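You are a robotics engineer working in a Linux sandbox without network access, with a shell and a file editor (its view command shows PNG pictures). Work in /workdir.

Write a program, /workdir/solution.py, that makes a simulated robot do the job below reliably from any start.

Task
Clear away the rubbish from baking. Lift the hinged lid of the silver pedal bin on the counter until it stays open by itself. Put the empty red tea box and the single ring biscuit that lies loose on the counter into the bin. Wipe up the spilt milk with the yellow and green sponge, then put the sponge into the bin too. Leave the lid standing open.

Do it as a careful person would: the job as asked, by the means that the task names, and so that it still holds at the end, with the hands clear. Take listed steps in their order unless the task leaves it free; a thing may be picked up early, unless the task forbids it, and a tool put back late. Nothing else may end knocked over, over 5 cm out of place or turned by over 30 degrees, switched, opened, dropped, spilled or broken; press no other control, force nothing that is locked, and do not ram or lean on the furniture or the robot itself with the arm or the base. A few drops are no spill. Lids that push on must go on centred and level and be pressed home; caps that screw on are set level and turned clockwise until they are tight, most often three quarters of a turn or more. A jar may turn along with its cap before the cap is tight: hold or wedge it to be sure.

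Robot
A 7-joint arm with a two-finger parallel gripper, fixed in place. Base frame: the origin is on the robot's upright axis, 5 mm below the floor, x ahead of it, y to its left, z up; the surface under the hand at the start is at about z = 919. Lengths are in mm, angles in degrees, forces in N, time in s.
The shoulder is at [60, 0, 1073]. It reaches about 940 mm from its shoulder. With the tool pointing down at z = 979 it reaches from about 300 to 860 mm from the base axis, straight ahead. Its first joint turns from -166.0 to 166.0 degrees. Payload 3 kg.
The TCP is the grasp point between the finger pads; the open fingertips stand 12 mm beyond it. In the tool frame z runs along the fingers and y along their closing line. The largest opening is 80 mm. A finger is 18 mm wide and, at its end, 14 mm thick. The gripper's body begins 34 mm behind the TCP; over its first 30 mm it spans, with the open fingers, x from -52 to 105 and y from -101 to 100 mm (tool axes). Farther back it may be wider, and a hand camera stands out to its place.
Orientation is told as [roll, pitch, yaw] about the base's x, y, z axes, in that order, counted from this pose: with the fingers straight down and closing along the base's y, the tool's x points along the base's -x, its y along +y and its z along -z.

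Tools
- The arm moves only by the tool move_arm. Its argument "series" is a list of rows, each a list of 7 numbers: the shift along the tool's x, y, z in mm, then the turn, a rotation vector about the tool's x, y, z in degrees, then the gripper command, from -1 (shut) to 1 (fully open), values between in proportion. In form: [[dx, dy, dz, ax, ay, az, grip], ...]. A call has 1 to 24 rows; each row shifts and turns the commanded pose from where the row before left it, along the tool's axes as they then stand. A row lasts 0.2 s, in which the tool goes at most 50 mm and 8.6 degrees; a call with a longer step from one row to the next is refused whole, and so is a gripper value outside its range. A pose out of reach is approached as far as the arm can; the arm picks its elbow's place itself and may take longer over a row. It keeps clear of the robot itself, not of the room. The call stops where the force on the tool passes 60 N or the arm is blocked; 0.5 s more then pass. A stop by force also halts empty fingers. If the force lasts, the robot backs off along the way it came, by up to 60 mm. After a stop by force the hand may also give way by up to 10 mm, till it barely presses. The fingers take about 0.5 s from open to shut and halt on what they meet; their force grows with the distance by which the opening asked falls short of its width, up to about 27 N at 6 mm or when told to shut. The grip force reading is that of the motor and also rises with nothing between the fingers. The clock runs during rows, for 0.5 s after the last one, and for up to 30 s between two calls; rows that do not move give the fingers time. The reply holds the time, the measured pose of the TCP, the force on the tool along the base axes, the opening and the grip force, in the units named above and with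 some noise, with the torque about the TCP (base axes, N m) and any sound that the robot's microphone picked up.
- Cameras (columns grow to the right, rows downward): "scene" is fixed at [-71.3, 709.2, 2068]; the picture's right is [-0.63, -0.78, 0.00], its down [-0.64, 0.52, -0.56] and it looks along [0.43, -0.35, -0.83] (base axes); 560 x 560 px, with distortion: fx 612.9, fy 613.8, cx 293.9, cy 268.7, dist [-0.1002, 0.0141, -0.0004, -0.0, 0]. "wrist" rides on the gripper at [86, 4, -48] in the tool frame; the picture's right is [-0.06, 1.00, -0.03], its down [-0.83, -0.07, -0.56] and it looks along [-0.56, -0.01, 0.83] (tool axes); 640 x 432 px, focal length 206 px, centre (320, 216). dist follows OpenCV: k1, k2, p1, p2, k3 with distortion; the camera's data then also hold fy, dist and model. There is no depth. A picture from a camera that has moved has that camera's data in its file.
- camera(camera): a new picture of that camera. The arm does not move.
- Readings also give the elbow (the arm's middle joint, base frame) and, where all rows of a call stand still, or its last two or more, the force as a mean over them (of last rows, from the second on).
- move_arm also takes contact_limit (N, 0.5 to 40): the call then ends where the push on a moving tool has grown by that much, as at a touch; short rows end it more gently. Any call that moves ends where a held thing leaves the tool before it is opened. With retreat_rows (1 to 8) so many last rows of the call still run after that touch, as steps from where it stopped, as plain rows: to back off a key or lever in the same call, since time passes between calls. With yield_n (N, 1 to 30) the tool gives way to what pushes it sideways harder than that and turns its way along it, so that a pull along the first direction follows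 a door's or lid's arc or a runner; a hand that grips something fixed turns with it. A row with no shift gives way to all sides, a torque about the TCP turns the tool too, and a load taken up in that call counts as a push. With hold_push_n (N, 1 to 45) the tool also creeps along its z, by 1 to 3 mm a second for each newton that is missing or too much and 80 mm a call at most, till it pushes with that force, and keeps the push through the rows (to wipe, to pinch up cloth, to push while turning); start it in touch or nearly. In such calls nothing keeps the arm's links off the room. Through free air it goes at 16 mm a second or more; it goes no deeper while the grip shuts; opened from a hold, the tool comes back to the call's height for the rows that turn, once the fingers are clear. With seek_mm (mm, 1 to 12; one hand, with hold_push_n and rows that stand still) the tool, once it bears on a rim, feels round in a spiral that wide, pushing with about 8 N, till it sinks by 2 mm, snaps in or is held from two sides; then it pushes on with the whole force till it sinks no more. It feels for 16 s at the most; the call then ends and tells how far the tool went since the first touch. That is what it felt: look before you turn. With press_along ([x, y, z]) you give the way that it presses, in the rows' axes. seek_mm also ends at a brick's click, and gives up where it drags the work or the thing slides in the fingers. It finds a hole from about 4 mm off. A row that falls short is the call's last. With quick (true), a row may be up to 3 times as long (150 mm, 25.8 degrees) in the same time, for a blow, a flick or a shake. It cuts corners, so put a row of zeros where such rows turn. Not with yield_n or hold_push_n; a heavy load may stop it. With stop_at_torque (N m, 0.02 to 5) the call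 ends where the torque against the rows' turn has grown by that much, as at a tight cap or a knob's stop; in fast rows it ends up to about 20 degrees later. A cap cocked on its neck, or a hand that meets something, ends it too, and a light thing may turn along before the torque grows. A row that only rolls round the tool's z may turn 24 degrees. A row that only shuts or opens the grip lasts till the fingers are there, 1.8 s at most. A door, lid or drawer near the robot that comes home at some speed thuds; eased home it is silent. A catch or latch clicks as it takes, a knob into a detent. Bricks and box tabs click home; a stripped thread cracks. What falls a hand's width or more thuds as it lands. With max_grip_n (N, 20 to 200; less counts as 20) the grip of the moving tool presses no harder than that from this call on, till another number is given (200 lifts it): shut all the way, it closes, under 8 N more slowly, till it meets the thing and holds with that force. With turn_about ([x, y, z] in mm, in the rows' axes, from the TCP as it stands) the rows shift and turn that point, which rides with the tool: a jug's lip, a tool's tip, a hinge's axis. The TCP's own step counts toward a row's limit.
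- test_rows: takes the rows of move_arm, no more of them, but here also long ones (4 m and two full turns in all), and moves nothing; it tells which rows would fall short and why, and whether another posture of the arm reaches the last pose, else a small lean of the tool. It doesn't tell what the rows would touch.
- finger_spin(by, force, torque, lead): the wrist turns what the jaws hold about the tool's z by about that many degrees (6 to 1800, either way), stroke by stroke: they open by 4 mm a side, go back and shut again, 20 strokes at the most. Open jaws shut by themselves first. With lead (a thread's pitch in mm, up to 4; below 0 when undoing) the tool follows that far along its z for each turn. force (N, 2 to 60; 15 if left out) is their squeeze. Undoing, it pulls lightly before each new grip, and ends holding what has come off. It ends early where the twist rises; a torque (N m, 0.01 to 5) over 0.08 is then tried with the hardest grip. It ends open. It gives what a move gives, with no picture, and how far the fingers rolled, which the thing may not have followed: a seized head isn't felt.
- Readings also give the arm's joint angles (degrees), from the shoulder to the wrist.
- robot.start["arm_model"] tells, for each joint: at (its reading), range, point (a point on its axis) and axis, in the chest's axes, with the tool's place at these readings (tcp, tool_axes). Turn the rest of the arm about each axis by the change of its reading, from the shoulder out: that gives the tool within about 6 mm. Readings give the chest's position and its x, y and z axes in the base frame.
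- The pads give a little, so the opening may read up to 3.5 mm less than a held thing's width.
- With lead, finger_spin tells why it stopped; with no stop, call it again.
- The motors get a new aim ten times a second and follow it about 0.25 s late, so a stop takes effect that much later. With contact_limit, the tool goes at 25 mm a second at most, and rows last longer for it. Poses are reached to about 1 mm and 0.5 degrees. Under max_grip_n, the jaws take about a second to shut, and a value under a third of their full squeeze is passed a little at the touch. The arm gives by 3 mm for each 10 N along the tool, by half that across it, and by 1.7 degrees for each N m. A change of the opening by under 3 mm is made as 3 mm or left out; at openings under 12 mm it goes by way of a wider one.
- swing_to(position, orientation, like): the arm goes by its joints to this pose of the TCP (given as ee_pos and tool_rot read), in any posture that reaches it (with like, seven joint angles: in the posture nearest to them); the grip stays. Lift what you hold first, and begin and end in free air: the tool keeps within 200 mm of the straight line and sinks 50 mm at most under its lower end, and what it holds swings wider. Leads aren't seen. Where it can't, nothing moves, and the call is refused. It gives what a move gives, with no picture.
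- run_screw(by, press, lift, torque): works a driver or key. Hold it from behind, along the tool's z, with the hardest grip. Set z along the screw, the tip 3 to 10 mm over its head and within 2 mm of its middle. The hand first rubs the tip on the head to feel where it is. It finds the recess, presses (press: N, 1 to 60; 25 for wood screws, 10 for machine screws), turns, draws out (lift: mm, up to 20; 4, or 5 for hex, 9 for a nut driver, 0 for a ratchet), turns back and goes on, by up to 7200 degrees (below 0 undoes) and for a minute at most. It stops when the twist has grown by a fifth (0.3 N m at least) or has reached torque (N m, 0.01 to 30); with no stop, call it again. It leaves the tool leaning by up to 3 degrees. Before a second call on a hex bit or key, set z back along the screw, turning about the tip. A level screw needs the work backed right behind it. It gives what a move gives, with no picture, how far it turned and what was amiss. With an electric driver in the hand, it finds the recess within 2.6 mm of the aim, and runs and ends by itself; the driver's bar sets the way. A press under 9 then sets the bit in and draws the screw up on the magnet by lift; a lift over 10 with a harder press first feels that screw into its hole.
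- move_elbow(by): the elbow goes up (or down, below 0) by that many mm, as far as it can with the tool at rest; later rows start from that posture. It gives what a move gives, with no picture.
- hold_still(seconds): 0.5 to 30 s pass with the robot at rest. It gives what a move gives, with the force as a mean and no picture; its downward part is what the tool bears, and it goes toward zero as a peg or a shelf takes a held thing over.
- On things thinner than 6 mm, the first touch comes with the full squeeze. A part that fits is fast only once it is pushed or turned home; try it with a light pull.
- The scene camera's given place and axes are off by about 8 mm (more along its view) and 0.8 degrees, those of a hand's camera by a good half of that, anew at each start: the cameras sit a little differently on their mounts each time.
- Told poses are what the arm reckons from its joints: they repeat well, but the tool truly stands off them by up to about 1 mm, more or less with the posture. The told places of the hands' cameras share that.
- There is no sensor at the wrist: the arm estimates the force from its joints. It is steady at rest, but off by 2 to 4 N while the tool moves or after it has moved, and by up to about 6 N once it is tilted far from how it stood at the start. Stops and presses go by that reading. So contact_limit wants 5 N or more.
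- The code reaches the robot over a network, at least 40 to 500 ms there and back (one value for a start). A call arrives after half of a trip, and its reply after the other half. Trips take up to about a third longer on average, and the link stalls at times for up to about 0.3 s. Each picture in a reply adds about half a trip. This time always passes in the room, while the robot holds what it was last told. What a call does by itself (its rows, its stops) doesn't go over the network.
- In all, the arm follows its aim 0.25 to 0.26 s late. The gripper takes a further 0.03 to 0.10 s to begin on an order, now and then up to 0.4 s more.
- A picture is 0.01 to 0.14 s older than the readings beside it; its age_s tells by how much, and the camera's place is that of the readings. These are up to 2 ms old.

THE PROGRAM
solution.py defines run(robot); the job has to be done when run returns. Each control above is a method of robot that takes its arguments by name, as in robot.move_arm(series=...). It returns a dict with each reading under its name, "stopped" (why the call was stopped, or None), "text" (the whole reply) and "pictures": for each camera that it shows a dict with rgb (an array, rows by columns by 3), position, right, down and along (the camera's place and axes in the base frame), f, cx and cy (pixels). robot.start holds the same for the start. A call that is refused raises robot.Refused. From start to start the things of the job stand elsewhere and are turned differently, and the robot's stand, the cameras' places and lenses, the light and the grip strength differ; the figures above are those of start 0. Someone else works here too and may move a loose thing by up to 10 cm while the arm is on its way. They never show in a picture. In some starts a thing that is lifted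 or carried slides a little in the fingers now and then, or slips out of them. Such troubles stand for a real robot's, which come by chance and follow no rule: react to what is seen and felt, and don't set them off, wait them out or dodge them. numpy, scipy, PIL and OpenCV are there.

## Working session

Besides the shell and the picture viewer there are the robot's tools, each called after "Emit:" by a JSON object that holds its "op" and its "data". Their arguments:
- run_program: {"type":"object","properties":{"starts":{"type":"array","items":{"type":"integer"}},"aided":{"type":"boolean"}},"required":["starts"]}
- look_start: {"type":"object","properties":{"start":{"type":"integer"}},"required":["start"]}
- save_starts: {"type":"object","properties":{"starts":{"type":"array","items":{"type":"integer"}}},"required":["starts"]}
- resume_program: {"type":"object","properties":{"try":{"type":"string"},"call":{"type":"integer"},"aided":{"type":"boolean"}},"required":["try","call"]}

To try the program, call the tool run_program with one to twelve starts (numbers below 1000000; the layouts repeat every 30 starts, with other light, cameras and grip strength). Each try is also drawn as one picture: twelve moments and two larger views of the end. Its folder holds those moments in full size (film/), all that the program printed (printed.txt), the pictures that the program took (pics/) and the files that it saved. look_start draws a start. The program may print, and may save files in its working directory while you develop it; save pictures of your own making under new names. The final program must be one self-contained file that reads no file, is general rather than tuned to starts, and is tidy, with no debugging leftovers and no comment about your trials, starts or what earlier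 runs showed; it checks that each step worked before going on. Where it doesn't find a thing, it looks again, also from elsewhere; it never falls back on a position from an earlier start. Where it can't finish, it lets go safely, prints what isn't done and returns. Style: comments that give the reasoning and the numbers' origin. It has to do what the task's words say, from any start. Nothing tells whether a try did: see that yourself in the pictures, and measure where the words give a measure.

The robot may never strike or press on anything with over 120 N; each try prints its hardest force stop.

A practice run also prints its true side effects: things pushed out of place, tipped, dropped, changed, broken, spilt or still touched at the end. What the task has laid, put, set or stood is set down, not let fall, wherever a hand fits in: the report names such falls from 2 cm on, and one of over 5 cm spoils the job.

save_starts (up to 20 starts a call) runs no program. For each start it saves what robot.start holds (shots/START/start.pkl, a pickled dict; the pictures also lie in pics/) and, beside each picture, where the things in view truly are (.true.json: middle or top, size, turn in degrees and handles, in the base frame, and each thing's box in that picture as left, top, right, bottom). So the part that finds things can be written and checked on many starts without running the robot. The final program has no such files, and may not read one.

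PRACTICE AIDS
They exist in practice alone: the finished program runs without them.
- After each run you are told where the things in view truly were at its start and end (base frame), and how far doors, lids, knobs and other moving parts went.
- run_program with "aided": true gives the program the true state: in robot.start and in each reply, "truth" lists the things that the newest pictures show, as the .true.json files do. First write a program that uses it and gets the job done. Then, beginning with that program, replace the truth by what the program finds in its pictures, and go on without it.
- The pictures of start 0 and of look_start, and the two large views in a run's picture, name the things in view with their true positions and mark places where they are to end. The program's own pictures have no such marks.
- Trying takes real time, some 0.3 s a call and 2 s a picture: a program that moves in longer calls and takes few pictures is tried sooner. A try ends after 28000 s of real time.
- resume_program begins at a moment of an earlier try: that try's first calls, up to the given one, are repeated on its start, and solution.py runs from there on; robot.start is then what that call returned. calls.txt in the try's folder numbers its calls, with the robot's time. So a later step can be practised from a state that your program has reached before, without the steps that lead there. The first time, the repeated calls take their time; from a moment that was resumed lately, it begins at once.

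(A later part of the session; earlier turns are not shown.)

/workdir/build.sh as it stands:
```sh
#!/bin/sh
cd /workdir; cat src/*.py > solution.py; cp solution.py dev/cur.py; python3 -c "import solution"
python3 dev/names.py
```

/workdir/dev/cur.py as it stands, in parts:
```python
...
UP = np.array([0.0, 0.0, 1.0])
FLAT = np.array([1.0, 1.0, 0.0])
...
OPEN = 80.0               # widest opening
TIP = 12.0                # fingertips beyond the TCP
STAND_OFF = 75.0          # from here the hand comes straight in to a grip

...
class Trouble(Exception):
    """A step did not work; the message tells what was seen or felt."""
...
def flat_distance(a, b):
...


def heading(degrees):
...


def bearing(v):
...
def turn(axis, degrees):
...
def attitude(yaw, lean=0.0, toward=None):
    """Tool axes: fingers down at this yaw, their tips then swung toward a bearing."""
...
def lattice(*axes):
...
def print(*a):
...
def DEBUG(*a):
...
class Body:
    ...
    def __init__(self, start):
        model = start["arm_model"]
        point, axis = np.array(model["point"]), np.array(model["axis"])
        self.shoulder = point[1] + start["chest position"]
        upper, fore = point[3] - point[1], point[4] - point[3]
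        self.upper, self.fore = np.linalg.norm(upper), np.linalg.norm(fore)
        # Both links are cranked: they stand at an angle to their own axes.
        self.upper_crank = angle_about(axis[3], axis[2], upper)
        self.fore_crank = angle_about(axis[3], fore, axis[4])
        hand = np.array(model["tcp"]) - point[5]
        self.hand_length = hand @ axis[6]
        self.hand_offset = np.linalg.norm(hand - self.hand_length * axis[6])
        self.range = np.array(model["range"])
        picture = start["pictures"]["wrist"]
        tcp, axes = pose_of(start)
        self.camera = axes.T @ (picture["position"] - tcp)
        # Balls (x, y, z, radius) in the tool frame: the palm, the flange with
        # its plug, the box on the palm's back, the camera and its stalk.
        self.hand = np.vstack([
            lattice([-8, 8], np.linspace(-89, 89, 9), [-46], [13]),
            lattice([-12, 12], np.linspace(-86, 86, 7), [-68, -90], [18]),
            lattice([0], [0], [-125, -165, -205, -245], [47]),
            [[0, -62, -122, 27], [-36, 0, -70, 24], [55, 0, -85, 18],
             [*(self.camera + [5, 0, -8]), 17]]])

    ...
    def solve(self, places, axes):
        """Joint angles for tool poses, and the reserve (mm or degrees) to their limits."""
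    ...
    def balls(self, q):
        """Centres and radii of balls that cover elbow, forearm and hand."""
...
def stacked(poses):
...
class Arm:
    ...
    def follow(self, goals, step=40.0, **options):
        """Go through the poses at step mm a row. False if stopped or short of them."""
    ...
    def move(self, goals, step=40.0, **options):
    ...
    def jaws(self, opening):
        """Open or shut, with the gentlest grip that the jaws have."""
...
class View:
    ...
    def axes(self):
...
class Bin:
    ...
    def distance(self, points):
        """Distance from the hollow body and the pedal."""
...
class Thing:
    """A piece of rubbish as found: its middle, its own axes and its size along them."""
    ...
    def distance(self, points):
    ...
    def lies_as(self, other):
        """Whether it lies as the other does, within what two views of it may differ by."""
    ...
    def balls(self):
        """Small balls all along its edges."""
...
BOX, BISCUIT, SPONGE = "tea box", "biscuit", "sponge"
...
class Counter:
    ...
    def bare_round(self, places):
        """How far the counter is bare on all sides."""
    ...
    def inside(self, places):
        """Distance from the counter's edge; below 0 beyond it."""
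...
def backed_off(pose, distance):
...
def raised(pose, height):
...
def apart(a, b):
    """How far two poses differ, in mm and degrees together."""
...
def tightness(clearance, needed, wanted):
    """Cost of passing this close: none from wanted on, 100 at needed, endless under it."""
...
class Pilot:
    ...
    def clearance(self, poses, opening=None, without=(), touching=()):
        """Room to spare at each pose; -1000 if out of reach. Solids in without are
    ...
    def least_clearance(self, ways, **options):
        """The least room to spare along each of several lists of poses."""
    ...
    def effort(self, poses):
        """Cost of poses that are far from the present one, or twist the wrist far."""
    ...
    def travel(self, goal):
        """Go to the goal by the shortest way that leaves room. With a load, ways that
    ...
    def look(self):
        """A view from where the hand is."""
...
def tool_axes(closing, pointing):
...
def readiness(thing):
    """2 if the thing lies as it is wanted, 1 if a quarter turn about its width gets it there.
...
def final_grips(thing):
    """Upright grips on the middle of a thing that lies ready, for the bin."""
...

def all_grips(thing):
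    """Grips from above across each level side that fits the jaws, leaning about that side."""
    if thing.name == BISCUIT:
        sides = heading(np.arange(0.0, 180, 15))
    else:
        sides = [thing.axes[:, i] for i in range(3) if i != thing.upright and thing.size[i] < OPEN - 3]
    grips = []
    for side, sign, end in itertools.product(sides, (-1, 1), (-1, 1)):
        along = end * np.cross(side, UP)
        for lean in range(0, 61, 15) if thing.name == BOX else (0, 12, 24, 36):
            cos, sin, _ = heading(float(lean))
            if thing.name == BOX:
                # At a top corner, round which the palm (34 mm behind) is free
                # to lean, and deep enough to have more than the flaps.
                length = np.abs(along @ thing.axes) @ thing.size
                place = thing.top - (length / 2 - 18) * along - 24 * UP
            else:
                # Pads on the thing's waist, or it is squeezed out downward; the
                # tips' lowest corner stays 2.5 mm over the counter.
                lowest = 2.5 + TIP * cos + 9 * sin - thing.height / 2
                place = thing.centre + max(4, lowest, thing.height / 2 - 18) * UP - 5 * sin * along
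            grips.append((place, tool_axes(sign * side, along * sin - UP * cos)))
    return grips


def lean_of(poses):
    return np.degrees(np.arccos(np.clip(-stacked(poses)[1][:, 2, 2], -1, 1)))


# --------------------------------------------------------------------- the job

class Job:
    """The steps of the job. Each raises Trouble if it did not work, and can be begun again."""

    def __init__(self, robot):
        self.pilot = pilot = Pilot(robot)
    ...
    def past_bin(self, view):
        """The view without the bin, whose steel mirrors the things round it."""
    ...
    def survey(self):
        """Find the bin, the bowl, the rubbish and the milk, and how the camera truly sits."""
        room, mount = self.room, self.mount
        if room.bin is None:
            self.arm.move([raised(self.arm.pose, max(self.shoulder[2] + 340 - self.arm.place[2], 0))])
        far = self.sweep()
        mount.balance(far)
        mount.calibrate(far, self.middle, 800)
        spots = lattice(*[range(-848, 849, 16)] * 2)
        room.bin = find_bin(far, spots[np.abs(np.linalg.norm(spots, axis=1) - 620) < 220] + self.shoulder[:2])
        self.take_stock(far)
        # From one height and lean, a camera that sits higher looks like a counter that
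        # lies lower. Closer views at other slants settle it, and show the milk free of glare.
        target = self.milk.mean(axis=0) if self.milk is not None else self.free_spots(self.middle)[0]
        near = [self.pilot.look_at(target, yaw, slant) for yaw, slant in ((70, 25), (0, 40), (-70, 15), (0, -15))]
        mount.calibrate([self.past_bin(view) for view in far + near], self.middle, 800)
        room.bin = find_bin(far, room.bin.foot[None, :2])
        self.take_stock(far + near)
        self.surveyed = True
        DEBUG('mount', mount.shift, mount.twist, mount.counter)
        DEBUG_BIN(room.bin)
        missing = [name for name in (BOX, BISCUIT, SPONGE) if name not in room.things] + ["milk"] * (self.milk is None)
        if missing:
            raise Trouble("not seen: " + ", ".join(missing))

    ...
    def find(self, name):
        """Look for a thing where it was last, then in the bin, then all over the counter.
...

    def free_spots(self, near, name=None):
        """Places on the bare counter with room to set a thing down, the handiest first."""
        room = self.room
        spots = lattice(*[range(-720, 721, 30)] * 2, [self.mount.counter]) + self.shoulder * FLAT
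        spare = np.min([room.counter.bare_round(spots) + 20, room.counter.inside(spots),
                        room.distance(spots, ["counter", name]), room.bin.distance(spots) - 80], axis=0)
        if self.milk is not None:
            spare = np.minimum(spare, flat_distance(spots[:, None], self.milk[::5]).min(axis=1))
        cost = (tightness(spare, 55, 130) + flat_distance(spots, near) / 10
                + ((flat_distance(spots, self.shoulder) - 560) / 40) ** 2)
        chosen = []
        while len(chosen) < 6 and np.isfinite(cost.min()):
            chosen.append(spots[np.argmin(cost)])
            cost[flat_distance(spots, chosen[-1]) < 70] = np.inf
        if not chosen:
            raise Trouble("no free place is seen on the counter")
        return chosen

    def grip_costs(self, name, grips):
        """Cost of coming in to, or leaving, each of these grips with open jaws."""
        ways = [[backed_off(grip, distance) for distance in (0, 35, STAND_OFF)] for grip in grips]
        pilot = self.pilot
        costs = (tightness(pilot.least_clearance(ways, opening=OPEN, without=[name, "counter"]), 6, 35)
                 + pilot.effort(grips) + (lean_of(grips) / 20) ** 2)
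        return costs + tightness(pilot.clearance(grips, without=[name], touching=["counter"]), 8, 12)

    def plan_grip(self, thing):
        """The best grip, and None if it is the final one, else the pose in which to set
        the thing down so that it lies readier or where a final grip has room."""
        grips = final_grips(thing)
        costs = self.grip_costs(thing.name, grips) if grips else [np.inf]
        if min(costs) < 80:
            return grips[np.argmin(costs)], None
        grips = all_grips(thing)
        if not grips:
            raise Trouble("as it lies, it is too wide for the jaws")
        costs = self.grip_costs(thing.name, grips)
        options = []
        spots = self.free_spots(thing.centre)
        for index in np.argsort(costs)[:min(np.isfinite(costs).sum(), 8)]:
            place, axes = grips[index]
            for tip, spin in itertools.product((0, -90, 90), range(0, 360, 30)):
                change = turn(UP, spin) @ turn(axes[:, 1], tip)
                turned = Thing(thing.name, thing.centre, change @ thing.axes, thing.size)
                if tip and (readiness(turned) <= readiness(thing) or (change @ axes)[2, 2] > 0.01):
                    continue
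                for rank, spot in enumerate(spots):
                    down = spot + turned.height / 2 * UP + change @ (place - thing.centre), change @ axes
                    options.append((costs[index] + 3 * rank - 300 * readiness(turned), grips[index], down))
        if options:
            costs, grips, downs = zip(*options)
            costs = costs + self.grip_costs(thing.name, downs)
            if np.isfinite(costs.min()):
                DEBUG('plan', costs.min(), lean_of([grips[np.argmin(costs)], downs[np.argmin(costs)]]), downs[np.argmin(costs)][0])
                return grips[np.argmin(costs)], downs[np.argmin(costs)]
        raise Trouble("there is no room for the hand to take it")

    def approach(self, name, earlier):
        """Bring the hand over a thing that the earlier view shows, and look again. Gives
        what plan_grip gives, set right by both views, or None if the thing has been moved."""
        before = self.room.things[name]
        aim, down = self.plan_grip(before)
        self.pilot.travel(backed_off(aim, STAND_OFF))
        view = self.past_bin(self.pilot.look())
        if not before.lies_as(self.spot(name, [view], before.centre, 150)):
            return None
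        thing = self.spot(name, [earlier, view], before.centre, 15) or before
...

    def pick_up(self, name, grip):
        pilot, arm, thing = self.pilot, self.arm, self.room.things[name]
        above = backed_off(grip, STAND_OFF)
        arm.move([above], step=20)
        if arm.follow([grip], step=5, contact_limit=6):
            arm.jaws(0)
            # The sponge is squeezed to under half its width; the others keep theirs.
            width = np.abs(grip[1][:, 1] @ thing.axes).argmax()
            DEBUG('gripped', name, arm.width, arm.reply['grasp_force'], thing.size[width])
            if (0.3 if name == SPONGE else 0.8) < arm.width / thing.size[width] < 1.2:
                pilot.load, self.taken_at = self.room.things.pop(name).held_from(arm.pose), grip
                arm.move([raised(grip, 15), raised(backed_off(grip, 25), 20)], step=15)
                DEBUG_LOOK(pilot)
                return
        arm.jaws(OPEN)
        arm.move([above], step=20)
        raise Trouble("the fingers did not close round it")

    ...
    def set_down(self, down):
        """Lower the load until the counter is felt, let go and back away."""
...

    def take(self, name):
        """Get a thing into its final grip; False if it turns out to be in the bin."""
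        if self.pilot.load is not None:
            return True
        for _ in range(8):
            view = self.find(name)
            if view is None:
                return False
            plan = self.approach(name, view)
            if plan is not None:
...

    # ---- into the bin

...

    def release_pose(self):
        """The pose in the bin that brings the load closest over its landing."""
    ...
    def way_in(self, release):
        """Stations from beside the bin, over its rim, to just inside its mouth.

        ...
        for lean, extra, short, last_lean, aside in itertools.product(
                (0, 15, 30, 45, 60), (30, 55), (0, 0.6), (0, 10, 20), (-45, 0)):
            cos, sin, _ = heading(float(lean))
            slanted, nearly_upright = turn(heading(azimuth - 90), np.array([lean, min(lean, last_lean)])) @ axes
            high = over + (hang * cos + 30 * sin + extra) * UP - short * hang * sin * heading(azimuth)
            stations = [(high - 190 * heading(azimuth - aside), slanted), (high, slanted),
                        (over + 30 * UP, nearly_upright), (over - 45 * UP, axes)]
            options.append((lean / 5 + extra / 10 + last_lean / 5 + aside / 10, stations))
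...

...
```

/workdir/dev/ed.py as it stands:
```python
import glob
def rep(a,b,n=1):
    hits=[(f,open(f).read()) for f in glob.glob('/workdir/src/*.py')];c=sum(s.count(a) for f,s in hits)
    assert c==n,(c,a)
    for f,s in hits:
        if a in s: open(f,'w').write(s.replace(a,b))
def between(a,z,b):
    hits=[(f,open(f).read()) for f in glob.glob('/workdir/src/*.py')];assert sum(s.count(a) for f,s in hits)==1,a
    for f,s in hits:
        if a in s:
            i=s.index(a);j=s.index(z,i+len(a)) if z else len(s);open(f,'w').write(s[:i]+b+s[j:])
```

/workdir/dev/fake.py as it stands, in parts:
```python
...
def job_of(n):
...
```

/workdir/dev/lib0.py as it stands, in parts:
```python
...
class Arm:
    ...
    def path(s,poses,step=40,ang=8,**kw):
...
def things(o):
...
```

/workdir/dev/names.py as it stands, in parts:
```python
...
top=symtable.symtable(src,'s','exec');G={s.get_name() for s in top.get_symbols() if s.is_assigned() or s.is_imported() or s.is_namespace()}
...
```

View /workdir/view/m.png

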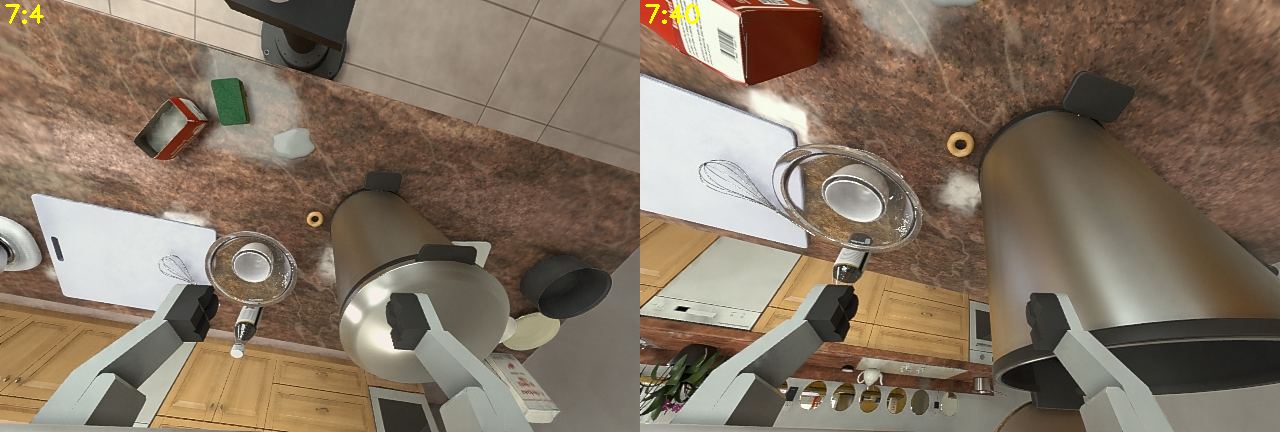

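```bash
cd /workdir/dev && cat >> fake.py <<'EOF'
import io,contextlib
def quiet(f,*a,**k):
    with contextlib.redirect_stdout(io.StringIO()): return f(*a,**k)
BALLS=['elbow']+[f'limb{i}' for i in range(10)]+['palm']*18+['palm2']*28+['flange']*4+['plug','backbox','stalk','camera']
def limits(J,pose,without=()):
    q,r=J.pilot.body.solve(*stacked([pose]));c,rad=J.pilot.body.balls(q);o=[q[0].round().tolist(),round(r[0])]
    names=['counter','bin','lid','bowl',*J.room.things]
    for s in names:
        if s in without: continue
        d=J.room.distance(c[0],[x for x in names if x!=s])-rad
        if d.min()<40: o.append(f'{s}:{BALLS[d.argmin()]}:{d.min():.0f}')
    return o
EOF
cat > t22.py <<'EOF'
from fake import *
J,P=quiet(job_at,'029_start7',41);del J.room.things[BOX]
t=J.room.things[BISCUIT]
R=lattice(range(0,360,5),range(-48,49,6),[-11,0,11],[0]);G=[]
for yaw,lean,off,roll in R:
    a=attitude(yaw,lean);c,s,_=heading(lean)
    G.append((t.centre*FLAT+(J.mount.counter+2.5+12*c+9*abs(s))*UP-5*s*heading(yaw)+off*a[:,1],a))
c=J.pilot.least_clearance([[backed_off(g,d) for d in (0,35,75)] for g in G],opening=80,without=[BISCUIT,'counter'])
c2=J.pilot.clearance(G,without=[BISCUIT],touching=['counter']);c=np.minimum(c,c2)
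for i in np.argsort(-c)[:8]: print(c[i].round(),c2[i].round(),R[i],limits(J,G[i],[BISCUIT]))
J=job_of(25);t=J.room.things[BOX];G=all_grips(t);print(t.centre,J.room.bin.foot,bearing(t.axes[:,0]))
for g in G:
    l=limits(J,g,[BOX])
    if l[1]>-5: print(lean_of([g]),bearing(-g[1][:,0]).round(),l)
EOF
python3 t22.py
```

```text
-4.0 -4.0 [225. -48. -11.   0.] [[30.0, 21.0, 0.0, 118.0, 118.0, 13.0, 51.0], 1, 'counter:backbox:13', 'bin:palm:3', 'bowl:palm:1']
-4.0 -4.0 [230. -48. -11.   0.] [[29.0, 20.0, 0.0, 120.0, 110.0, 17.0, 54.0], 5, 'counter:backbox:13', 'bin:palm:12', 'bowl:palm:-4']
-4.0 -4.0 [100.  12.  11.   0.] [[24.0, 23.0, 0.0, 111.0, 17.0, 44.0, -88.0], 32, 'counter:camera:36', 'bin:limb2:-3', 'bowl:palm2:-4']
-5.0 -5.0 [230. -42. -11.   0.] [[30.0, 20.0, 0.0, 120.0, 94.0, 13.0, 71.0], 1, 'counter:backbox:21', 'bin:camera:7', 'bowl:palm:-5']
-5.0 -5.0 [105.  12.  11.   0.] [[24.0, 23.0, 0.0, 110.0, 17.0, 46.0, -93.0], 34, 'counter:camera:36', 'bin:limb2:-5', 'bowl:palm2:1']
-5.0 -5.0 [95.  6. 11.  0.] [[25.0, 23.0, 0.0, 110.0, 8.0, 45.0, -75.0], 33, 'bin:limb2:-5', 'bowl:palm2:-0']
-5.0 -5.0 [90.  6. 11.  0.] [[25.0, 23.0, 0.0, 111.0, 8.0, 44.0, -70.0], 32, 'bin:backbox:-5', 'bowl:palm2:-4']
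-6.0 -6.0 [100.   6.  11.   0.] [[25.0, 23.0, 0.0, 110.0, 8.0, 45.0, -81.0], 33, 'bin:limb2:-6', 'bowl:palm2:5']
[685. 470. 948.] [357. 543. 912.] 175.0
[0.] -5.0 [[39.0, 43.0, 0.0, 71.0, 0.0, 66.0, 44.0], 47, 'bin:limb4:-9', 'lid:limb6:19']
[15.] -5.0 [[41.0, 36.0, 0.0, 85.0, -14.0, 49.0, 55.0], 37, 'bin:limb2:-40', 'lid:limb7:9']
[30.] -5.0 [[42.0, 33.0, 0.0, 93.0, -37.0, 38.0, 73.0], 26, 'counter:camera:30', 'bin:limb2:-37', 'lid:limb7:26']
[45.] -5.0 [[43.0, 33.0, 0.0, 97.0, -65.0, 35.0, 98.0], 13, 'counter:camera:1', 'bin:flange:-49']
[0.] 175.0 [[39.0, 43.0, 0.0, 71.0, 0.0, 66.0, -136.0], 47, 'bin:limb4:-9', 'lid:limb6:19']
[15.] 175.0 [[41.0, 36.0, 0.0, 85.0, -14.0, 49.0, -125.0], 37, 'bin:limb2:-40', 'lid:limb7:9']
[30.] 175.0 [[42.0, 33.0, 0.0, 93.0, -37.0, 38.0, -107.0], 26, 'bin:limb2:-37', 'lid:limb7:26']
[45.] 175.0 [[43.0, 33.0, 0.0, 97.0, -65.0, 35.0, -82.0], 23, 'bin:flange:-49']
[60.] 175.0 [[45.0, 33.0, 0.0, 98.0, -89.0, 41.0, -60.0], 29, 'counter:backbox:28', 'bin:flange:-49']
```

```bash
cd /workdir/dev && cat > t22.py <<'EOF'
from fake import *
J,P=quiet(job_at,'029_start7',41);del J.room.things[BOX]
t=J.room.things[BISCUIT]
for opening in (0,80):
    R=lattice(range(0,360,15),range(0,61,10),range(0,360,15),[-1,1]);G=[]
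    for yaw,lean,toward,side in R:
        a=attitude(yaw,lean,toward)
        tip=np.array([0,side*(47 if opening else 0),12.])-np.clip(a[2]*4,-1,1)*[9,7 if opening else 14,0]
        G.append((t.top-3*UP-a@tip,a))
    c=J.pilot.least_clearance([[raised(g,d) for d in (0,35)] for g in G],opening=opening,without=[BISCUIT,'counter'])
    c2=J.pilot.clearance(G,opening=opening,without=[BISCUIT,'bin','bowl']);c=np.where(c2>0,c,-99)
    for i in np.argsort(-c)[:8:2]: print(opening,c[i].round(),c2[i].round(),R[i],limits(J,G[i],[BISCUIT]))
EOF
python3 t22.py
```

```text
0 10.0 3.0 [315.  40.  75.  -1.] [[23.0, 20.0, 0.0, 117.0, 66.0, 34.0, 14.0], 22, 'counter:palm:3', 'bin:camera:10', 'bowl:backbox:13']
0 5.0 16.0 [105.  30.  45.   1.] [[29.0, 20.0, 0.0, 122.0, 41.0, 12.0, -115.0], 0, 'counter:palm:18', 'bin:limb2:5', 'bowl:camera:10']
0 3.0 3.0 [330.  40.  90.   1.] [[20.0, 22.0, 0.0, 113.0, 57.0, 46.0, 8.0], 34, 'counter:palm:3', 'bin:palm:9', 'bowl:backbox:3']
0 2.0 16.0 [105.  30.  60.  -1.] [[26.0, 20.0, 0.0, 119.0, 47.0, 22.0, -120.0], 10, 'counter:palm:24', 'bin:limb2:2', 'bowl:camera:2']
80 19.0 6.0 [315.  20. 120.   1.] [[20.0, 20.0, 0.0, 113.0, 25.0, 53.0, 49.0], 41, 'bin:palm:19', 'bowl:backbox:22']
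80 16.0 5.0 [120.  10.  90.  -1.] [[24.0, 17.0, 0.0, 120.0, 14.0, 40.0, -106.0], 28, 'bin:palm2:16', 'bowl:camera:16']
80 15.0 1.0 [120.  10.  75.  -1.] [[25.0, 16.0, 0.0, 121.0, 13.0, 36.0, -105.0], 24, 'bin:palm2:15', 'bowl:camera:18']
80 13.0 13.0 [120.  10. 120.  -1.] [[24.0, 18.0, 0.0, 116.0, 13.0, 48.0, -105.0], 36, 'bin:palm2:16', 'bowl:camera:13']
```

```bash
cd /workdir && cat > /tmp/e.py <<'EOF'
import sys; sys.path.insert(0,'/workdir/dev')
from ed import *
# joint 1 limit
rep('''        self.range = np.array(model["range"])
''','''        self.range = np.array(model["range"], float)
        self.range[0] = -125, 125   # farther round, the arm meets the post at the robot's back
''')
# grips
between('def all_grips(thing):','def lean_of','''def all_grips(thing):
    """Grips from above across each level side that fits the jaws, leaning about that side."""
    if thing.name == BISCUIT:
        sides = heading(np.arange(0.0, 180, 15))
    else:
        # Across the box's height one pad would find only its open mouth.
        sides = [thing.axes[:, i] for i in ((1,) if thing.name == BOX else (1, 2)) if i != thing.upright]
    grips = []
    for side, sign, end in itertools.product(sides, (-1, 1), (-1, 1)):
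        along = end * np.cross(side, UP)
        for lean in (0, 15, 30, 37, 45, 60) if thing.name == BOX else (0, 12, 24, 36):
            cos, sin, _ = heading(float(lean))
            if thing.name == BOX:
                # Below the flaps (30 mm), as deep as the palm allows: it comes within 3 mm of
                # the box. It is free to lean only round a top corner; the flap there is set in by 3 mm.
                length = np.abs(along @ thing.axes) @ thing.size
                places = [thing.top - (length / 2 - inset) * along - min((PALM - 3 - 9 * sin) / cos, 40) * UP
                          for inset in ((12,) if lean else (15, length / 2 - 10))]
            else:
                # Pads on the thing's waist, or it is squeezed out downward; the
                # tips' lowest corner stays 2.5 mm over the counter.
                lowest = 2.5 + TIP * cos + 9 * sin - thing.height / 2
                places = [thing.centre + max(4, lowest, thing.height / 2 - 18) * UP - 5 * sin * along]
            grips += [(place, tool_axes(sign * side, along * sin - UP * cos)) for place in places]
    return grips


def fingertip(axes, direction, finger=0):
    """From the TCP to the point of the fingertips that lies farthest in this
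    direction: of the shut pair, or of the open finger on side -1 or 1."""
    half = [9, 7 if finger else 14, 0]
    return axes @ ([0, finger * (OPEN / 2 + 7), TIP] + np.clip(4 * direction @ axes, -1, 1) * half)


''')
rep('''STAND_OFF = 75.0 ''','''PALM = 34.0               # the gripper's body behind the TCP
STAND_OFF = 75.0 ''')
between('    def free_spots(self','    def grip_costs','''    def room_round(self, spots, name=None):
        """How far the counter is free round these places, of all but the named thing."""
        room = self.room
        # The bare patch shows about 20 mm too small; beside the tall bin the hand needs 80 mm more.
        spare = [room.counter.bare_round(spots) + 20, room.counter.inside(spots),
                 room.distance(spots, ["counter", name]), room.bin.distance(spots) - 80]
        if self.milk is not None:
            spare.append(flat_distance(spots[:, None], self.milk[::5]).min(axis=1))
        return np.min(spare, axis=0)

    def unhandiness(self, spots):
        """Cost of places far from 560 mm off the shoulder, where the hand can lean every way."""
        return ((flat_distance(spots, self.shoulder) - 560) / 40) ** 2

    def free_spots(self, near, name=None):
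        """Costs and places on the bare counter with room to set a thing down, the handiest first."""
        spots = lattice(*[range(-720, 721, 30)] * 2, [self.mount.counter]) + self.shoulder * FLAT
        cost = (tightness(self.room_round(spots, name), 55, 130) + self.unhandiness(spots)
                + (flat_distance(spots, near) / 50) ** 2)
        chosen = []
        while len(chosen) < 6 and np.isfinite(cost.min()):
            chosen.append((cost.min(), spots[np.argmin(cost)]))
            cost[flat_distance(spots, chosen[-1][1]) < 70] = np.inf
        if not chosen:
            raise Trouble("no free place is seen on the counter")
        return chosen

''')
rep("self.free_spots(self.middle)[0]\n","self.free_spots(self.middle)[0][1]\n")
between('    def plan_grip(self','    def pick_up','''    def plan_grip(self, thing):
        """The best grip, and None if it is the final one, else the pose in which to set the thing
        down so that it lies readier or where a final grip has room. None if no grip has room."""
        grips = final_grips(thing)
        costs = self.grip_costs(thing.name, grips) if grips else [np.inf]
        if min(costs) < 80:
            return grips[np.argmin(costs)], None
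        grips = all_grips(thing)
        if not grips:
            return None
        costs = self.grip_costs(thing.name, grips) + 2 * (stacked(grips)[0][:, 2] - thing.top[2])
        options = []
        spots = self.free_spots(thing.centre, thing.name)
        for index in np.argsort(costs)[:min(np.isfinite(costs).sum(), 8)]:
            place, axes = grips[index]
            for tip, spin in itertools.product((0, -90, 90), range(0, 360, 30)):
                change = turn(UP, spin) @ turn(axes[:, 1], tip)
                turned = Thing(thing.name, thing.centre, change @ thing.axes, thing.size)
                if tip and (readiness(turned) <= readiness(thing) or (change @ axes)[2, 2] > 0.01):
                    continue
                for cost, spot in spots:
                    down = spot + turned.height / 2 * UP + change @ (place - thing.centre), change @ axes
                    if apart(down, grips[index]) > 50:
                        options.append((costs[index] + cost / 2 - 300 * readiness(turned), grips[index], down))
        if not options:
            return None
        costs, grips, downs = zip(*options)
        costs = costs + self.grip_costs(thing.name, downs)
        DEBUG('plan', costs.min(), lean_of([grips[np.argmin(costs)], downs[np.argmin(costs)]]), downs[np.argmin(costs)][0])
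        return (grips[np.argmin(costs)], downs[np.argmin(costs)]) if np.isfinite(costs.min()) else None

    def approach(self, name, earlier, aim, down):
        """Bring the hand over a thing that the earlier view shows, and look again.
        Gives the grip as both views have it, or None if the thing has been moved."""
        before = self.room.things[name]
        self.pilot.travel(backed_off(aim, STAND_OFF))
        view = self.past_bin(self.pilot.look())
        if not before.lies_as(self.spot(name, [view], before.centre, 150)):
            return None
        thing = self.spot(name, [earlier, view], before.centre, 15) or before
        return min(all_grips(thing) if down else final_grips(thing), key=lambda grip: apart(grip, aim), default=None)

''')
rep('''        if arm.follow([grip], step=5, contact_limit=6):
            arm.jaws(0)''','''        arm.follow([grip], step=5, contact_limit=6)
        if np.linalg.norm(arm.place - grip[0]) < 4:
            arm.jaws(0)''')
between('    def take(self','    # ---- into the bin','''    def roll_over(self, box):
        """Roll the box from its side, where it is too wide for the jaws, onto its base: the shut
        fingers lift its upper flap on an arc about the base's edge. False if they have no room."""
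        pilot, arm, mouth = self.pilot, self.arm, box.axes[:, 2]
        _, width, height = box.size
        edge = box.centre - height / 2 * mouth - width / 2 * UP
        hook = (height - 18) * mouth + (width - 5) * UP
        # Its middle passes over the edge after about 50 degrees.
        arc = edge + turn(np.cross(mouth, UP), np.linspace(-15, 58, 10)) @ hook
        options = []
        for lean, askew, roll in itertools.product((60, 48, 36), range(-50, 51, 25), range(0, 360, 45)):
            toward = bearing(-mouth) + askew
            axes = attitude(toward + roll, lean, toward)
            way = [(point - fingertip(axes, UP), axes) for point in (arc[0] + 35 * mouth, *arc)]
            options.append((2 * (60 - lean) + abs(askew) + 10 * (roll % 180 > 0), [*way, backed_off(way[-1], 60)]))
        costs, ways = zip(*options)
        costs = (costs + tightness(pilot.least_clearance(ways, opening=0, touching=[BOX]), 2, 12)
                 + tightness(pilot.least_clearance(ways, opening=0, without=[BOX]), 8, 30)
                 + pilot.effort([way[0] for way in ways]))
        DEBUG('roll', costs.min(), lean_of(ways[np.argmin(costs)][:1]))
        if np.isinf(costs.min()):
            return False
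        before, *arc, _ = ways[np.argmin(costs)]
        arm.jaws(0)
        pilot.travel(before)
        arm.follow(arc, step=5, contact_limit=8)
        arm.move([backed_off(arm.pose, 60)], step=8)
        arm.jaws(OPEN)
        return True

    def drag(self, thing):
        """Draw a thing that the hand has no room to take toward the free counter,
        with a fingertip pressed on its top, or hooked into it if it is the open box."""
        pilot, arm, room, name = self.pilot, self.arm, self.room, thing.name
        shifts = np.vstack([length * heading(np.arange(0.0, 360, 15)) for length in (80, 130)])
        swept = thing.balls()[:, :3] + shifts[:, None, None] * np.linspace(0, 1, 9)[:, None, None]
        gaps = room.distance(swept, ["counter", name]).min(axis=2)
        ends = (thing.centre + shifts) * FLAT + self.mount.counter * UP
        merits = (np.minimum(self.room_round(ends, name), 130) - self.unhandiness(ends)
                  - 20 * np.maximum(np.minimum(gaps[:, 0], 10) - gaps.min(axis=1), 0))
        hooked = name == BOX and thing.axes[2, 2] > 0.9
        options = []
        for (yaw, lean, toward), finger in itertools.product(
                lattice(range(0, 360, 15), (6, 12, 20, 30), range(0, 360, 30)), (0,) if hooked else (0, -1, 1)):
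            axes = attitude(yaw, lean, toward)
            options.append((lean, finger, (thing.top - 22 * hooked * UP - fingertip(axes, -UP, finger), axes)))
        leans, fingers, presses = zip(*options)
        costs = leans + pilot.effort(presses) + tightness(pilot.clearance(presses, OPEN, touching=[name]), 0, 4)
        for shift in shifts[np.argsort(-merits)[:5]]:
            spare = pilot.least_clearance([[raised((place, axes), 45), (place, axes), (place + shift / 2, axes), (place + shift, axes)]
                                           for place, axes in presses], opening=OPEN, without=[name, "counter"])
            best = np.argmin(costs + tightness(spare, 7, 35))
            DEBUG('drag', shift, spare[best], costs[best], leans[best], fingers[best])
            if spare[best] > 7 and np.isfinite(costs[best]):
                break
        else:
            raise Trouble("there is no room for the hand to take it")
        arm.jaws(OPEN if fingers[best] else 0)
        pilot.travel(raised(presses[best], 45))
        arm.follow([raised(presses[best], 8)], step=5, contact_limit=6)
        arm.follow([raised(presses[best], 0 if hooked else -10)], step=1.5, contact_limit=5)
        DEBUG('pressed', arm.place - presses[best][0], arm.reply['wrist_force'])
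        arm.follow([(arm.place + shift, arm.axes)], step=5, contact_limit=20)
        DEBUG('dragged', arm.place - presses[best][0], arm.reply['wrist_force'])
        arm.move([raised(arm.pose, 50)], step=15)
        arm.jaws(OPEN)

    def take(self, name):
        """Get a thing into its final grip; False if it turns out to be in the bin."""
        if self.pilot.load is not None:
            return True
        for _ in range(10):
            view = self.find(name)
            if view is None:
                return False
            thing = self.room.things[name]
            plan = self.plan_grip(thing)
            if plan is None:
                if not (name == BOX and thing.upright == 1 and self.roll_over(thing)):
                    self.drag(thing)
                continue
            grip, down = self.approach(name, view, *plan), plan[1]
            if grip is not None:
                self.pick_up(name, grip)
                if down is None:
                    return True
                self.set_down(down)
        raise Trouble("it does not come to lie so that it can be taken")

''')
rep('''            slanted, nearly_upright = turn(heading(azimuth - 90), np.array([lean, min(lean, last_lean)])) @ axes
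''','''            leans = turn(heading(azimuth - 90), np.minimum(lean, [lean, last_lean, last_lean / 4])) @ axes
''')
rep('''            stations = [(high - 190 * heading(azimuth - aside), slanted), (high, slanted),
                        (over + 30 * UP, nearly_upright), (over - 45 * UP, axes)]''','''            stations = [(high - 190 * heading(azimuth - aside), leans[0]), (high, leans[0]),
                        (over + 30 * UP, leans[1]), (over - 45 * UP, leans[2])]''')
rep("(0, 15, 30, 45, 60), (30, 55), (0, 0.6), (0, 10, 20), (-45, 0)","(0, 15, 30, 37, 45, 60), (25, 50), (0, 0.6), (0, 10, 20), (-45, 0)")
EOF
python3 /tmp/e.py && ./build.sh; cd dev; cat > t22.py <<'EOF'
from fake import *
J,P=quiet(job_at,'029_start7',18)
try: J.way_in(J.release_pose())
except Trouble as e: print(e)
for r,i in (('029_start10',13),('029_start10',18),('029_start5',13),('029_start1',13),('029_start8',13),('029_start9',13),('029_start7',13)):
    J,P=quiet(job_at,r,i+1);t=time.time();J.plan_grip(J.room.things[BOX]);print(r,J.room.things[BOX].centre,time.time()-t)
J,P=quiet(job_at,'029_start7',41);del J.room.things[BOX]
t=time.time()
try: J.drag(J.room.things[BISCUIT])
except AttributeError as e: print(e,time.time()-t)
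EOF
python3 t22.py
```

```text
  # release [2.92, 11.3, 199.0, 41.25, 0.0, 0.0] landing [0.0, 0.0, 24.0] -51.8
  # way in 32.94 16.95 9.91 [30.0, 30.0, 20.0, 5.0]
  # plan -633.62 [60.0, 30.0] [721.09, 452.33, 1034.36]
029_start10 [768.8 450.6 947.4] 0.10592794418334961
  # plan -589.58 [0.0, 90.0] [633.07, 414.57, 1030.82]
029_start10 [623.2 481.7 947.2] 0.06221580505371094
  # plan -648.66 [60.0, 30.0] [722.23, -88.08, 1048.66]
029_start5 [ 762.2 -112.   953.1] 0.1653461456298828
  # plan -641.8 [60.0, 30.0] [421.77, -421.95, 1047.35]
029_start1 [ 466.6 -434.6  949. ] 0.16620373725891113
  # plan -651.71 [60.0, 30.0] [630.82, 121.09, 1052.95]
029_start8 [669.  132.5 957.2] 0.18285846710205078
  # plan -647.79 [60.0, 30.0] [660.04, 60.09, 1047.19]
029_start9 [696.2  89.9 952.8] 0.18430638313293457
  # plan -656.7 [60.0, 30.0] [570.48, -90.14, 1040.57]
029_start7 [ 502.  -117.8  946.6] 0.1830434799194336
  # drag [-65.0, -112.58, 0.0] 18.51 26.92 20.0 1
'FakeRobot' object has no attribute 'move_arm' 0.43589210510253906
```

Emit:
{"op": "run_program", "data": {"starts": [7,25,29,16], "aided": true}}

```text
start 7: the program ran to its end; ended at 349 s after 152 calls; force stops 0; side effects: none; picture: runs/030_start7/film.png
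truly, at the start (base frame, mm): pedal bin lid middle [610.0, 450.0, 1271.0], turned to -0.0 degrees (shut 0.0, open 94.0); ring biscuit middle [637.0, 281.0, 914.0], turned -99.0 degrees; pedal bin middle [611.0, 450.0, 1080.0], turned -76.0 degrees; tea box middle [503.0, -118.0, 947.0], turned -34.0 degrees; sponge middle [403.0, 2.0, 924.0]
truly, at the end (base frame, mm): pedal bin lid middle [747.0, 483.0, 1382.0], turned to 90.4 degrees (shut 0.0, open 94.0); pedal bin middle [611.0, 450.0, 1080.0], turned -76.0 degrees; sponge middle [608.0, 463.0, 1107.0]
truly, parts that move: pedal bin lid turns from 0 (shut) to 94 (open) degrees: -0 at the start, -0 to 90.4 on the way, 90.4 at the end; pedal turns from 0 (shut) to 6 (open) degrees: -0 at the start, -0 to -0 on the way, -0 at the end; spice drawer slides from 0 (shut) to 380 (open) mm: 0 at the start, 0 to 0 on the way, 0 at the end; dial turns from 0 (shut) to 355 (open) degrees: 0 at the start, 0 to 0 on the way, 0 at the end

start 25: the program ran to its end; ended at 1082 s after 481 calls; force stops 0; side effects: sponge was dropped, not set down; sponge was let fall 9 cm into its place; picture: runs/030_start25/film.png
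truly, at the start (base frame, mm): pedal bin lid middle [357.0, 542.0, 1275.0], turned to -0.0 degrees (shut 0.0, open 94.0); ring biscuit middle [402.0, 336.0, 918.0], turned -61.0 degrees; pedal bin middle [357.0, 543.0, 1084.0], turned -8.0 degrees; tea box middle [685.0, 470.0, 948.0], turned 175.0 degrees; sponge middle [807.0, 271.0, 928.0]
truly, at the end (base frame, mm): pedal bin lid middle [378.0, 681.0, 1387.0], turned to 89.9 degrees (shut 0.0, open 94.0); pedal bin middle [357.0, 543.0, 1084.0], turned -8.0 degrees; tea box middle [763.0, 433.0, 977.0], turned -150.0 degrees; sponge middle [363.0, 501.0, 960.0]
truly, parts that move: pedal bin lid turns from 0 (shut) to 94 (open) degrees: -0 at the start, -0 to 89.9 on the way, 89.9 at the end; pedal turns from 0 (shut) to 6 (open) degrees: -0 at the start, -0 to -0 on the way, -0 at the end; kitchen scale tare button slides from 0 (shut) to 2 (open) mm: -0 at the start, -0 to -0 on the way, -0 at the end; dial turns from 0 (shut) to 355 (open) degrees: 0 at the start, 0 to 0 on the way, 0 at the end
  trouble: it does not come to lie so that it can be taken
  trouble: the arm did not get there (out of reach)
NOT DONE: put the tea box into the bin: it does not come to lie so that it can be taken

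start 29: the program ran to its end; ended at 389 s after 158 calls; force stops 0; side effects: none; picture: runs/030_start29/film.png
truly, at the start (base frame, mm): pedal bin lid middle [187.0, 688.0, 1285.0], turned to -0.0 degrees (shut 0.0, open 94.0); ring biscuit middle [304.0, 560.0, 928.0], turned 174.0 degrees; pedal bin middle [188.0, 688.0, 1094.0], turned -56.0 degrees; tea box middle [541.0, 214.0, 960.0], turned -131.0 degrees; sponge middle [423.0, 323.0, 938.0]
truly, at the end (base frame, mm): pedal bin lid middle [306.0, 767.0, 1396.0], turned to 91.2 degrees (shut 0.0, open 94.0); pedal bin middle [188.0, 688.0, 1094.0], turned -56.0 degrees; sponge middle [187.0, 685.0, 1109.0]
truly, parts that move: pedal bin lid turns from 0 (shut) to 94 (open) degrees: -0 at the start, -0 to 91.2 on the way, 91.2 at the end; pedal turns from 0 (shut) to 6 (open) degrees: -0 at the start, -0 to -0 on the way, -0 at the end; spice drawer slides from 0 (shut) to 380 (open) mm: 0 at the start, 0 to 0 on the way, 0 at the end; kitchen scale tare button slides from 0 (shut) to 2 (open) mm: -0 at the start, -0 to -0 on the way, -0 at the end; napkin drawer slides from 0 (shut) to 380 (open) mm: 0 at the start, 0 to 0 on the way, 0 at the end; dial turns from 0 (shut) to 355 (open) degrees: 0 at the start, 0 to 0 on the way, 0 at the end

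start 16: the program ran to its end; ended at 1309 s after 599 calls; force stops 0; side effects: sponge was laid on the spill, not wiped over it; picture: runs/030_start16/film.png
truly, at the start (base frame, mm): pedal bin lid middle [700.0, -70.0, 1268.0], turned to -0.0 degrees (shut 0.0, open 94.0); ring biscuit middle [550.0, -449.0, 911.0], turned 86.0 degrees; pedal bin middle [701.0, -70.0, 1078.0], turned -93.0 degrees; tea box middle [674.0, -639.0, 945.0], turned -168.0 degrees; sponge middle [408.0, -580.0, 922.0]; pedal middle [551.0, -62.0, 944.0], turned to -0.0 degrees (shut 0.0, open 6.0)
truly, at the end (base frame, mm): pedal bin lid middle [840.0, -78.0, 1380.0], turned to 90.2 degrees (shut 0.0, open 94.0); ring biscuit middle [550.0, -449.0, 911.0], turned 86.0 degrees; pedal bin middle [701.0, -70.0, 1078.0], turned -93.0 degrees; tea box middle [599.0, -588.0, 945.0], turned 17.0 degrees; sponge middle [408.0, -580.0, 922.0]; glass mixing bowl middle [807.0, -389.0, 956.0], turned -133.0 degrees; small prep bowl middle [804.0, -392.0, 951.0], turned -133.0 degrees; deep prep bowl middle [803.0, -393.0, 946.0], turned -133.0 degrees
truly, parts that move: pedal bin lid turns from 0 (shut) to 94 (open) degrees: -0 at the start, -0 to 90.2 on the way, 90.2 at the end; pedal turns from 0 (shut) to 6 (open) degrees: -0 at the start, -0 to -0 on the way, -0 at the end
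  trouble: it does not come to lie so that it can be taken
  trouble: no free way was found
NOT DONE: put the tea box into the bin: no free way was found
NOT DONE: put the biscuit into the bin: no free way was found
```

```bash
cd /workdir; python3 dev/sum.py '030*' | cut -c1-700; grep -E "# (plan|drag|pressed|dragged|roll)" runs/030*/log.txt | cut -c10-150 | head -40
```

```text
030_start7 Gt Gt L[0,0,24] Gb L[0,12,173] Gs T0.0 L[-2,12,189] v39bin[-0.58, -4.6, 0.19]
030_start16 Gt Gt Gt v21off[12.3, 0.9, 25.4] Gt Gt Gt Gt Gt Gt Gt <v42trouble: it does not come to lie so that it can be taken> Gt Gt Gt Gt Gt v59tea[27.21, -103.5, -37.66] v61tea[-0.05, -5.29, -0.37] Gt Gt Gt Gt <v71trouble: it does not come to lie so that it can be taken> Gt Gt Gt Gt Gt Gt Gt Gt Gt Gt <v101trouble: it does not come to lie so that it can be taken> Gt Gt Gt Gt Gt Gt v119off[20.0, 2.6, 29.8] <v119trouble: no free way was found> <v119trouble: no free way was found> <v119trouble: no free way was found> <v119trouble: no free way was found> <v119trouble: no free way was found> <v119NOT DONE: put the tea box into the bin: no free way was found> <v119trouble: no free way was found>
030_start25 Gt Gt v19:none v28tea[101.27, 48.77, -35.78] v30tea[124.2, 71.72, -30.57] v32tea[96.05, 52.23, -35.6] v34tea[96.61, 52.76, -35.66] v35:none v43tea[104.22, 50.79, -35.72] v45tea[121.52, 70.22, -30.5] v47tea[97.42, 50.3, -36.14] v49tea[92.76, 49.76, -35.6] <v49trouble: it does not come to lie so that it can be taken> v51tea[93.9, 45.7, -35.57] v53tea[97.34, 51.83, -36.02] v54:none <v54# SHORT [-37.16, 362.32, 1423.2] [-22.6, 375.4, 1421.3] [156.6, -15.0, -39.5, 74.4, -12.0, 126.9, -3.6] 9, 1394.9]> <v54trouble: the arm did not get there (out of reach)> v62tea[102.03, 50.91, -35.93] v64tea[126.64, 70.14, -30.72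] v66tea[96.91, 54.17, -35.63] v67:none <v67# SHORT [-37.16, 362.32, 1423
030_start29 Gt Gt L[0,0,24] Gb L[0,0,161] Gs T0.0 L[0,-2,178]
start16/log.txt:  # plan -633.15 [60.0, 30.0] [599.84, -599.49, 1035.86]
start16/log.txt:  # plan -632.19 [15.0, 15.0] [572.35, -606.33, 1017.32]
start16/log.txt:  # plan -632.06 [15.0, 15.0] [580.14, -579.48, 1018.6]
start16/log.txt:  # plan -632.57 [15.0, 15.0] [572.95, -591.41, 1020.3]
start16/log.txt:  # plan -630.73 [15.0, 15.0] [594.0, -571.95, 1019.31]
start16/log.txt:  # plan -630.65 [15.0, 15.0] [573.0, -591.78, 1018.03]
start16/log.txt:  # plan -630.64 [15.0, 15.0] [593.72, -571.85, 1019.17]
start16/log.txt:  # plan -630.68 [15.0, 15.0] [573.0, -591.79, 1017.89]
start16/log.txt:  # plan -630.81 [15.0, 15.0] [593.84, -572.24, 1018.74]
start16/log.txt:  # plan -630.63 [15.0, 15.0] [572.72, -592.02, 1017.75]
start16/log.txt:  # plan -630.7 [15.0, 15.0] [593.21, -572.27, 1018.88]
start16/log.txt:  # plan -630.77 [15.0, 15.0] [572.67, -592.52, 1017.75]
start16/log.txt:  # plan -630.69 [15.0, 15.0] [593.32, -572.24, 1018.74]
start16/log.txt:  # plan -630.64 [15.0, 15.0] [573.02, -591.07, 1017.75]
start16/log.txt:  # plan -630.61 [15.0, 15.0] [594.02, -572.03, 1018.74]
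start16/log.txt:  # plan -630.74 [15.0, 15.0] [573.19, -591.32, 1017.75]
start16/log.txt:  # plan -632.28 [15.0, 15.0] [573.44, -590.69, 1019.17]
start16/log.txt:  # plan -630.44 [15.0, 15.0] [596.0, -571.79, 1018.46]
start16/log.txt:  # plan -630.36 [15.0, 15.0] [573.93, -588.75, 1017.04]
start16/log.txt:  # plan -630.24 [15.0, 15.0] [597.21, -571.47, 1020.16]
start16/log.txt:  # plan -630.3 [15.0, 15.0] [574.22, -587.79, 1019.03]
start16/log.txt:  # plan -630.4 [15.0, 15.0] [598.32, -571.46, 1018.88]
start16/log.txt:  # plan -630.33 [15.0, 15.0] [575.25, -585.96, 1018.03]
start16/log.txt:  # plan -630.18 [15.0, 15.0] [600.52, -571.4, 1018.6]
start16/log.txt:  # plan -630.0 [15.0, 15.0] [575.83, -584.96, 1018.46]
start16/log.txt:  # plan -630.1 [15.0, 15.0] [601.44, -571.46, 1019.88]
start16/log.txt:  # plan -629.92 [15.0, 15.0] [576.44, -583.57, 1018.46]
start16/log.txt:  # plan -630.07 [15.0, 15.0] [602.69, -571.42, 1019.59]
start16/log.txt:  # plan -630.09 [15.0, 15.0] [577.7, -582.01, 1017.89]
start16/log.txt:  # plan -629.78 [15.0, 15.0] [604.17, -571.63, 1020.02]
start16/log.txt:  # plan -629.77 [15.0, 15.0] [578.21, -581.45, 1017.61]
start16/log.txt:  # plan -629.92 [15.0, 15.0] [605.23, -571.76, 1020.02]
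start16/log.txt:  # plan -629.93 [15.0, 15.0] [578.95, -580.42, 1018.6]
start16/log.txt:  # plan -632.26 [15.0, 15.0] [572.37, -606.59, 1019.59]
start16/log.txt:  # plan -626.61 [30.0, 30.0] [579.75, -580.39, 1016.69]
start16/log.txt:  # plan -632.28 [15.0, 15.0] [572.43, -606.67, 1019.73]
start25/log.txt:  # plan -496.36 [0.0, 90.0] [659.43, 475.64, 985.47]
start25/log.txt:  # plan -613.78 [15.0, 15.0] [728.36, 410.06, 1011.12]
start25/log.txt:  # plan -623.45 [15.0, 15.0] [657.42, 456.54, 1010.47]
start25/log.txt:  # plan -623.82 [15.0, 15.0] [659.9, 456.65, 1009.95]
```

```bash
cd /workdir
grep -E "# (drag|pressed|dragged|roll)" runs/030_start{7,29,25}/log.txt | cut -c10-150 | head -14; awk '/view 15 /,/view 29 /' runs/030_start25/log.txt | cut -c1-170 | head -44; cd dev; python3 ld.py 3 0.75 030_start25:16,18,19,28 030_start16:21,119
```

```text
start7/log.txt:  # drag [-65.0, -112.58, 0.0] 19.3 26.91 20.0 1
start7/log.txt:  # pressed [-0.32, 0.22, -7.19] [-0.8, 0.3, 1.7]
start7/log.txt:  # dragged [-65.52, -112.28, -6.49] [-0.7, 1.3, 4.6]
start29/log.txt:  # drag [56.57, -56.57, 0.0] -21.88 inf 6.0 0
start29/log.txt:  # drag [40.0, -69.28, 0.0] 15.48 11.0 6.0 -1
start29/log.txt:  # pressed [0.32, 0.5, -6.45] [1.1, 0.0, 1.0]
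start29/log.txt:  # dragged [39.62, -70.3, -5.45] [-0.1, -0.5, -1.2]
  # view 15 141.5 [33.3, 49.8, 7.8, 54.0, -5.9, 76.5, 45.5] load off [-0.6, 0.9, -1.4] 0 60.1 17.2
  ! 155.5 [660.0, 475.5, 986.1] 60.1 ['stopped in row 9: the force on the tool changed by as much as was asked; the commanded pose now lies on the ro']
  # down [0.57, -0.14, 0.63]
  # view 16 167.0 [33.0, 26.5, 8.4, 65.2, -4.2, 79.7, 2.2]
  # tea box 0.61 [0.27, 0.22, 0.61]
  # ERR tea box [-1.66, -0.37, -1.15] [-0.11, 0.23, -1.47] 0 90
  # plan -613.78 [15.0, 15.0] [728.36, 410.06, 1011.12]
  # view 17 171.1 [20.8, 29.9, 17.3, 79.1, 3.1, 62.0, -51.1]
  # tea box 0.71 [0.34, 0.47, 0.71]
  # ERR tea box [-2.72, -3.58, -1.47] [-0.76, -0.07, -1.61] 0 90
  # tea box 0.63 [0.09, 0.0, 0.63]
  # ERR tea box [-2.72, -1.58, -1.53] [-0.89, -0.13, -1.68] 0 90
  # gripped tea box 55.5 18.2 60.87
  # view 18 182.3 [21.8, 31.8, 17.1, 80.6, 2.6, 58.2, -47.9] load off [-2.5, -1.1, -0.8] 90 55.5 17.6
  ! 190.5 [728.1, 410.3, 1010.5] 55.5 ['stopped in row 11: the force on the tool changed by as much as was asked; the commanded pose now lies on the r']
  # down [-0.26, 0.24, -0.62]
  # view 19 196.1 [31.1, 40.1, 0.8, 42.5, -0.7, 88.4, 0.5]
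  # tea box 0.29 [0.29, 0.0, 0.0]
  # ERR tea box none; true [751.0, 421.0, 977.0]
  ! 207.0 [-27.5, 367.0, 1424.9] 79.7 ["out of reach, approached as far as the arm can: row 5 (row 5: the arm would meet the robot's body; short by 10"]
  # view 20 208.0 [162.5, -16.4, -42.2, 73.7, -12.8, 128.7, -2.7]
  # view 21 212.4 [115.0, 16.7, -56.7, 45.5, 10.5, 135.0, -25.1]
  # view 22 217.6 [101.1, -16.0, -43.1, 73.7, -6.3, 128.7, 26.5]
  # view 23 222.2 [53.8, 17.0, -60.4, 46.0, 19.4, 136.2, 5.9]
  # view 24 226.7 [42.0, -15.7, -41.1, 73.9, -12.1, 129.3, -3.7]
  # view 25 231.4 [-3.5, 17.2, -59.5, 45.6, 11.1, 135.1, -26.2]
  # view 26 236.6 [-21.4, -16.4, -41.2, 74.7, -5.6, 127.9, 26.7]
  # tea box 0.46 [0.17, 0.17, 0.46]
  # ERR tea box [-1.51, 2.44, -1.66] [-1.15, -0.26, -1.82] 0 90
  # view 27 251.2 [23.9, 14.4, 8.7, 89.7, -3.0, 55.4, 2.1]
  # tea box 0.61 [0.38, 0.33, 0.61]
  # ERR tea box [-1.51, -0.06, -1.47] [-0.76, -0.07, -1.61] 0 90
  # plan -623.45 [15.0, 15.0] [657.42, 456.54, 1010.47]
  # view 28 254.5 [27.3, 31.5, 6.7, 76.5, -6.8, 57.1, 11.2]
  # tea box 0.44 [0.35, 0.44, 0.13]
  # ERR tea box [101.27, 48.77, -35.78] [-1.41, -0.38, -1.97] 1 90
  # view 29 257.8 [25.7, 32.9, 8.5, 53.6, -5.2, 73.0, 2.1]
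```

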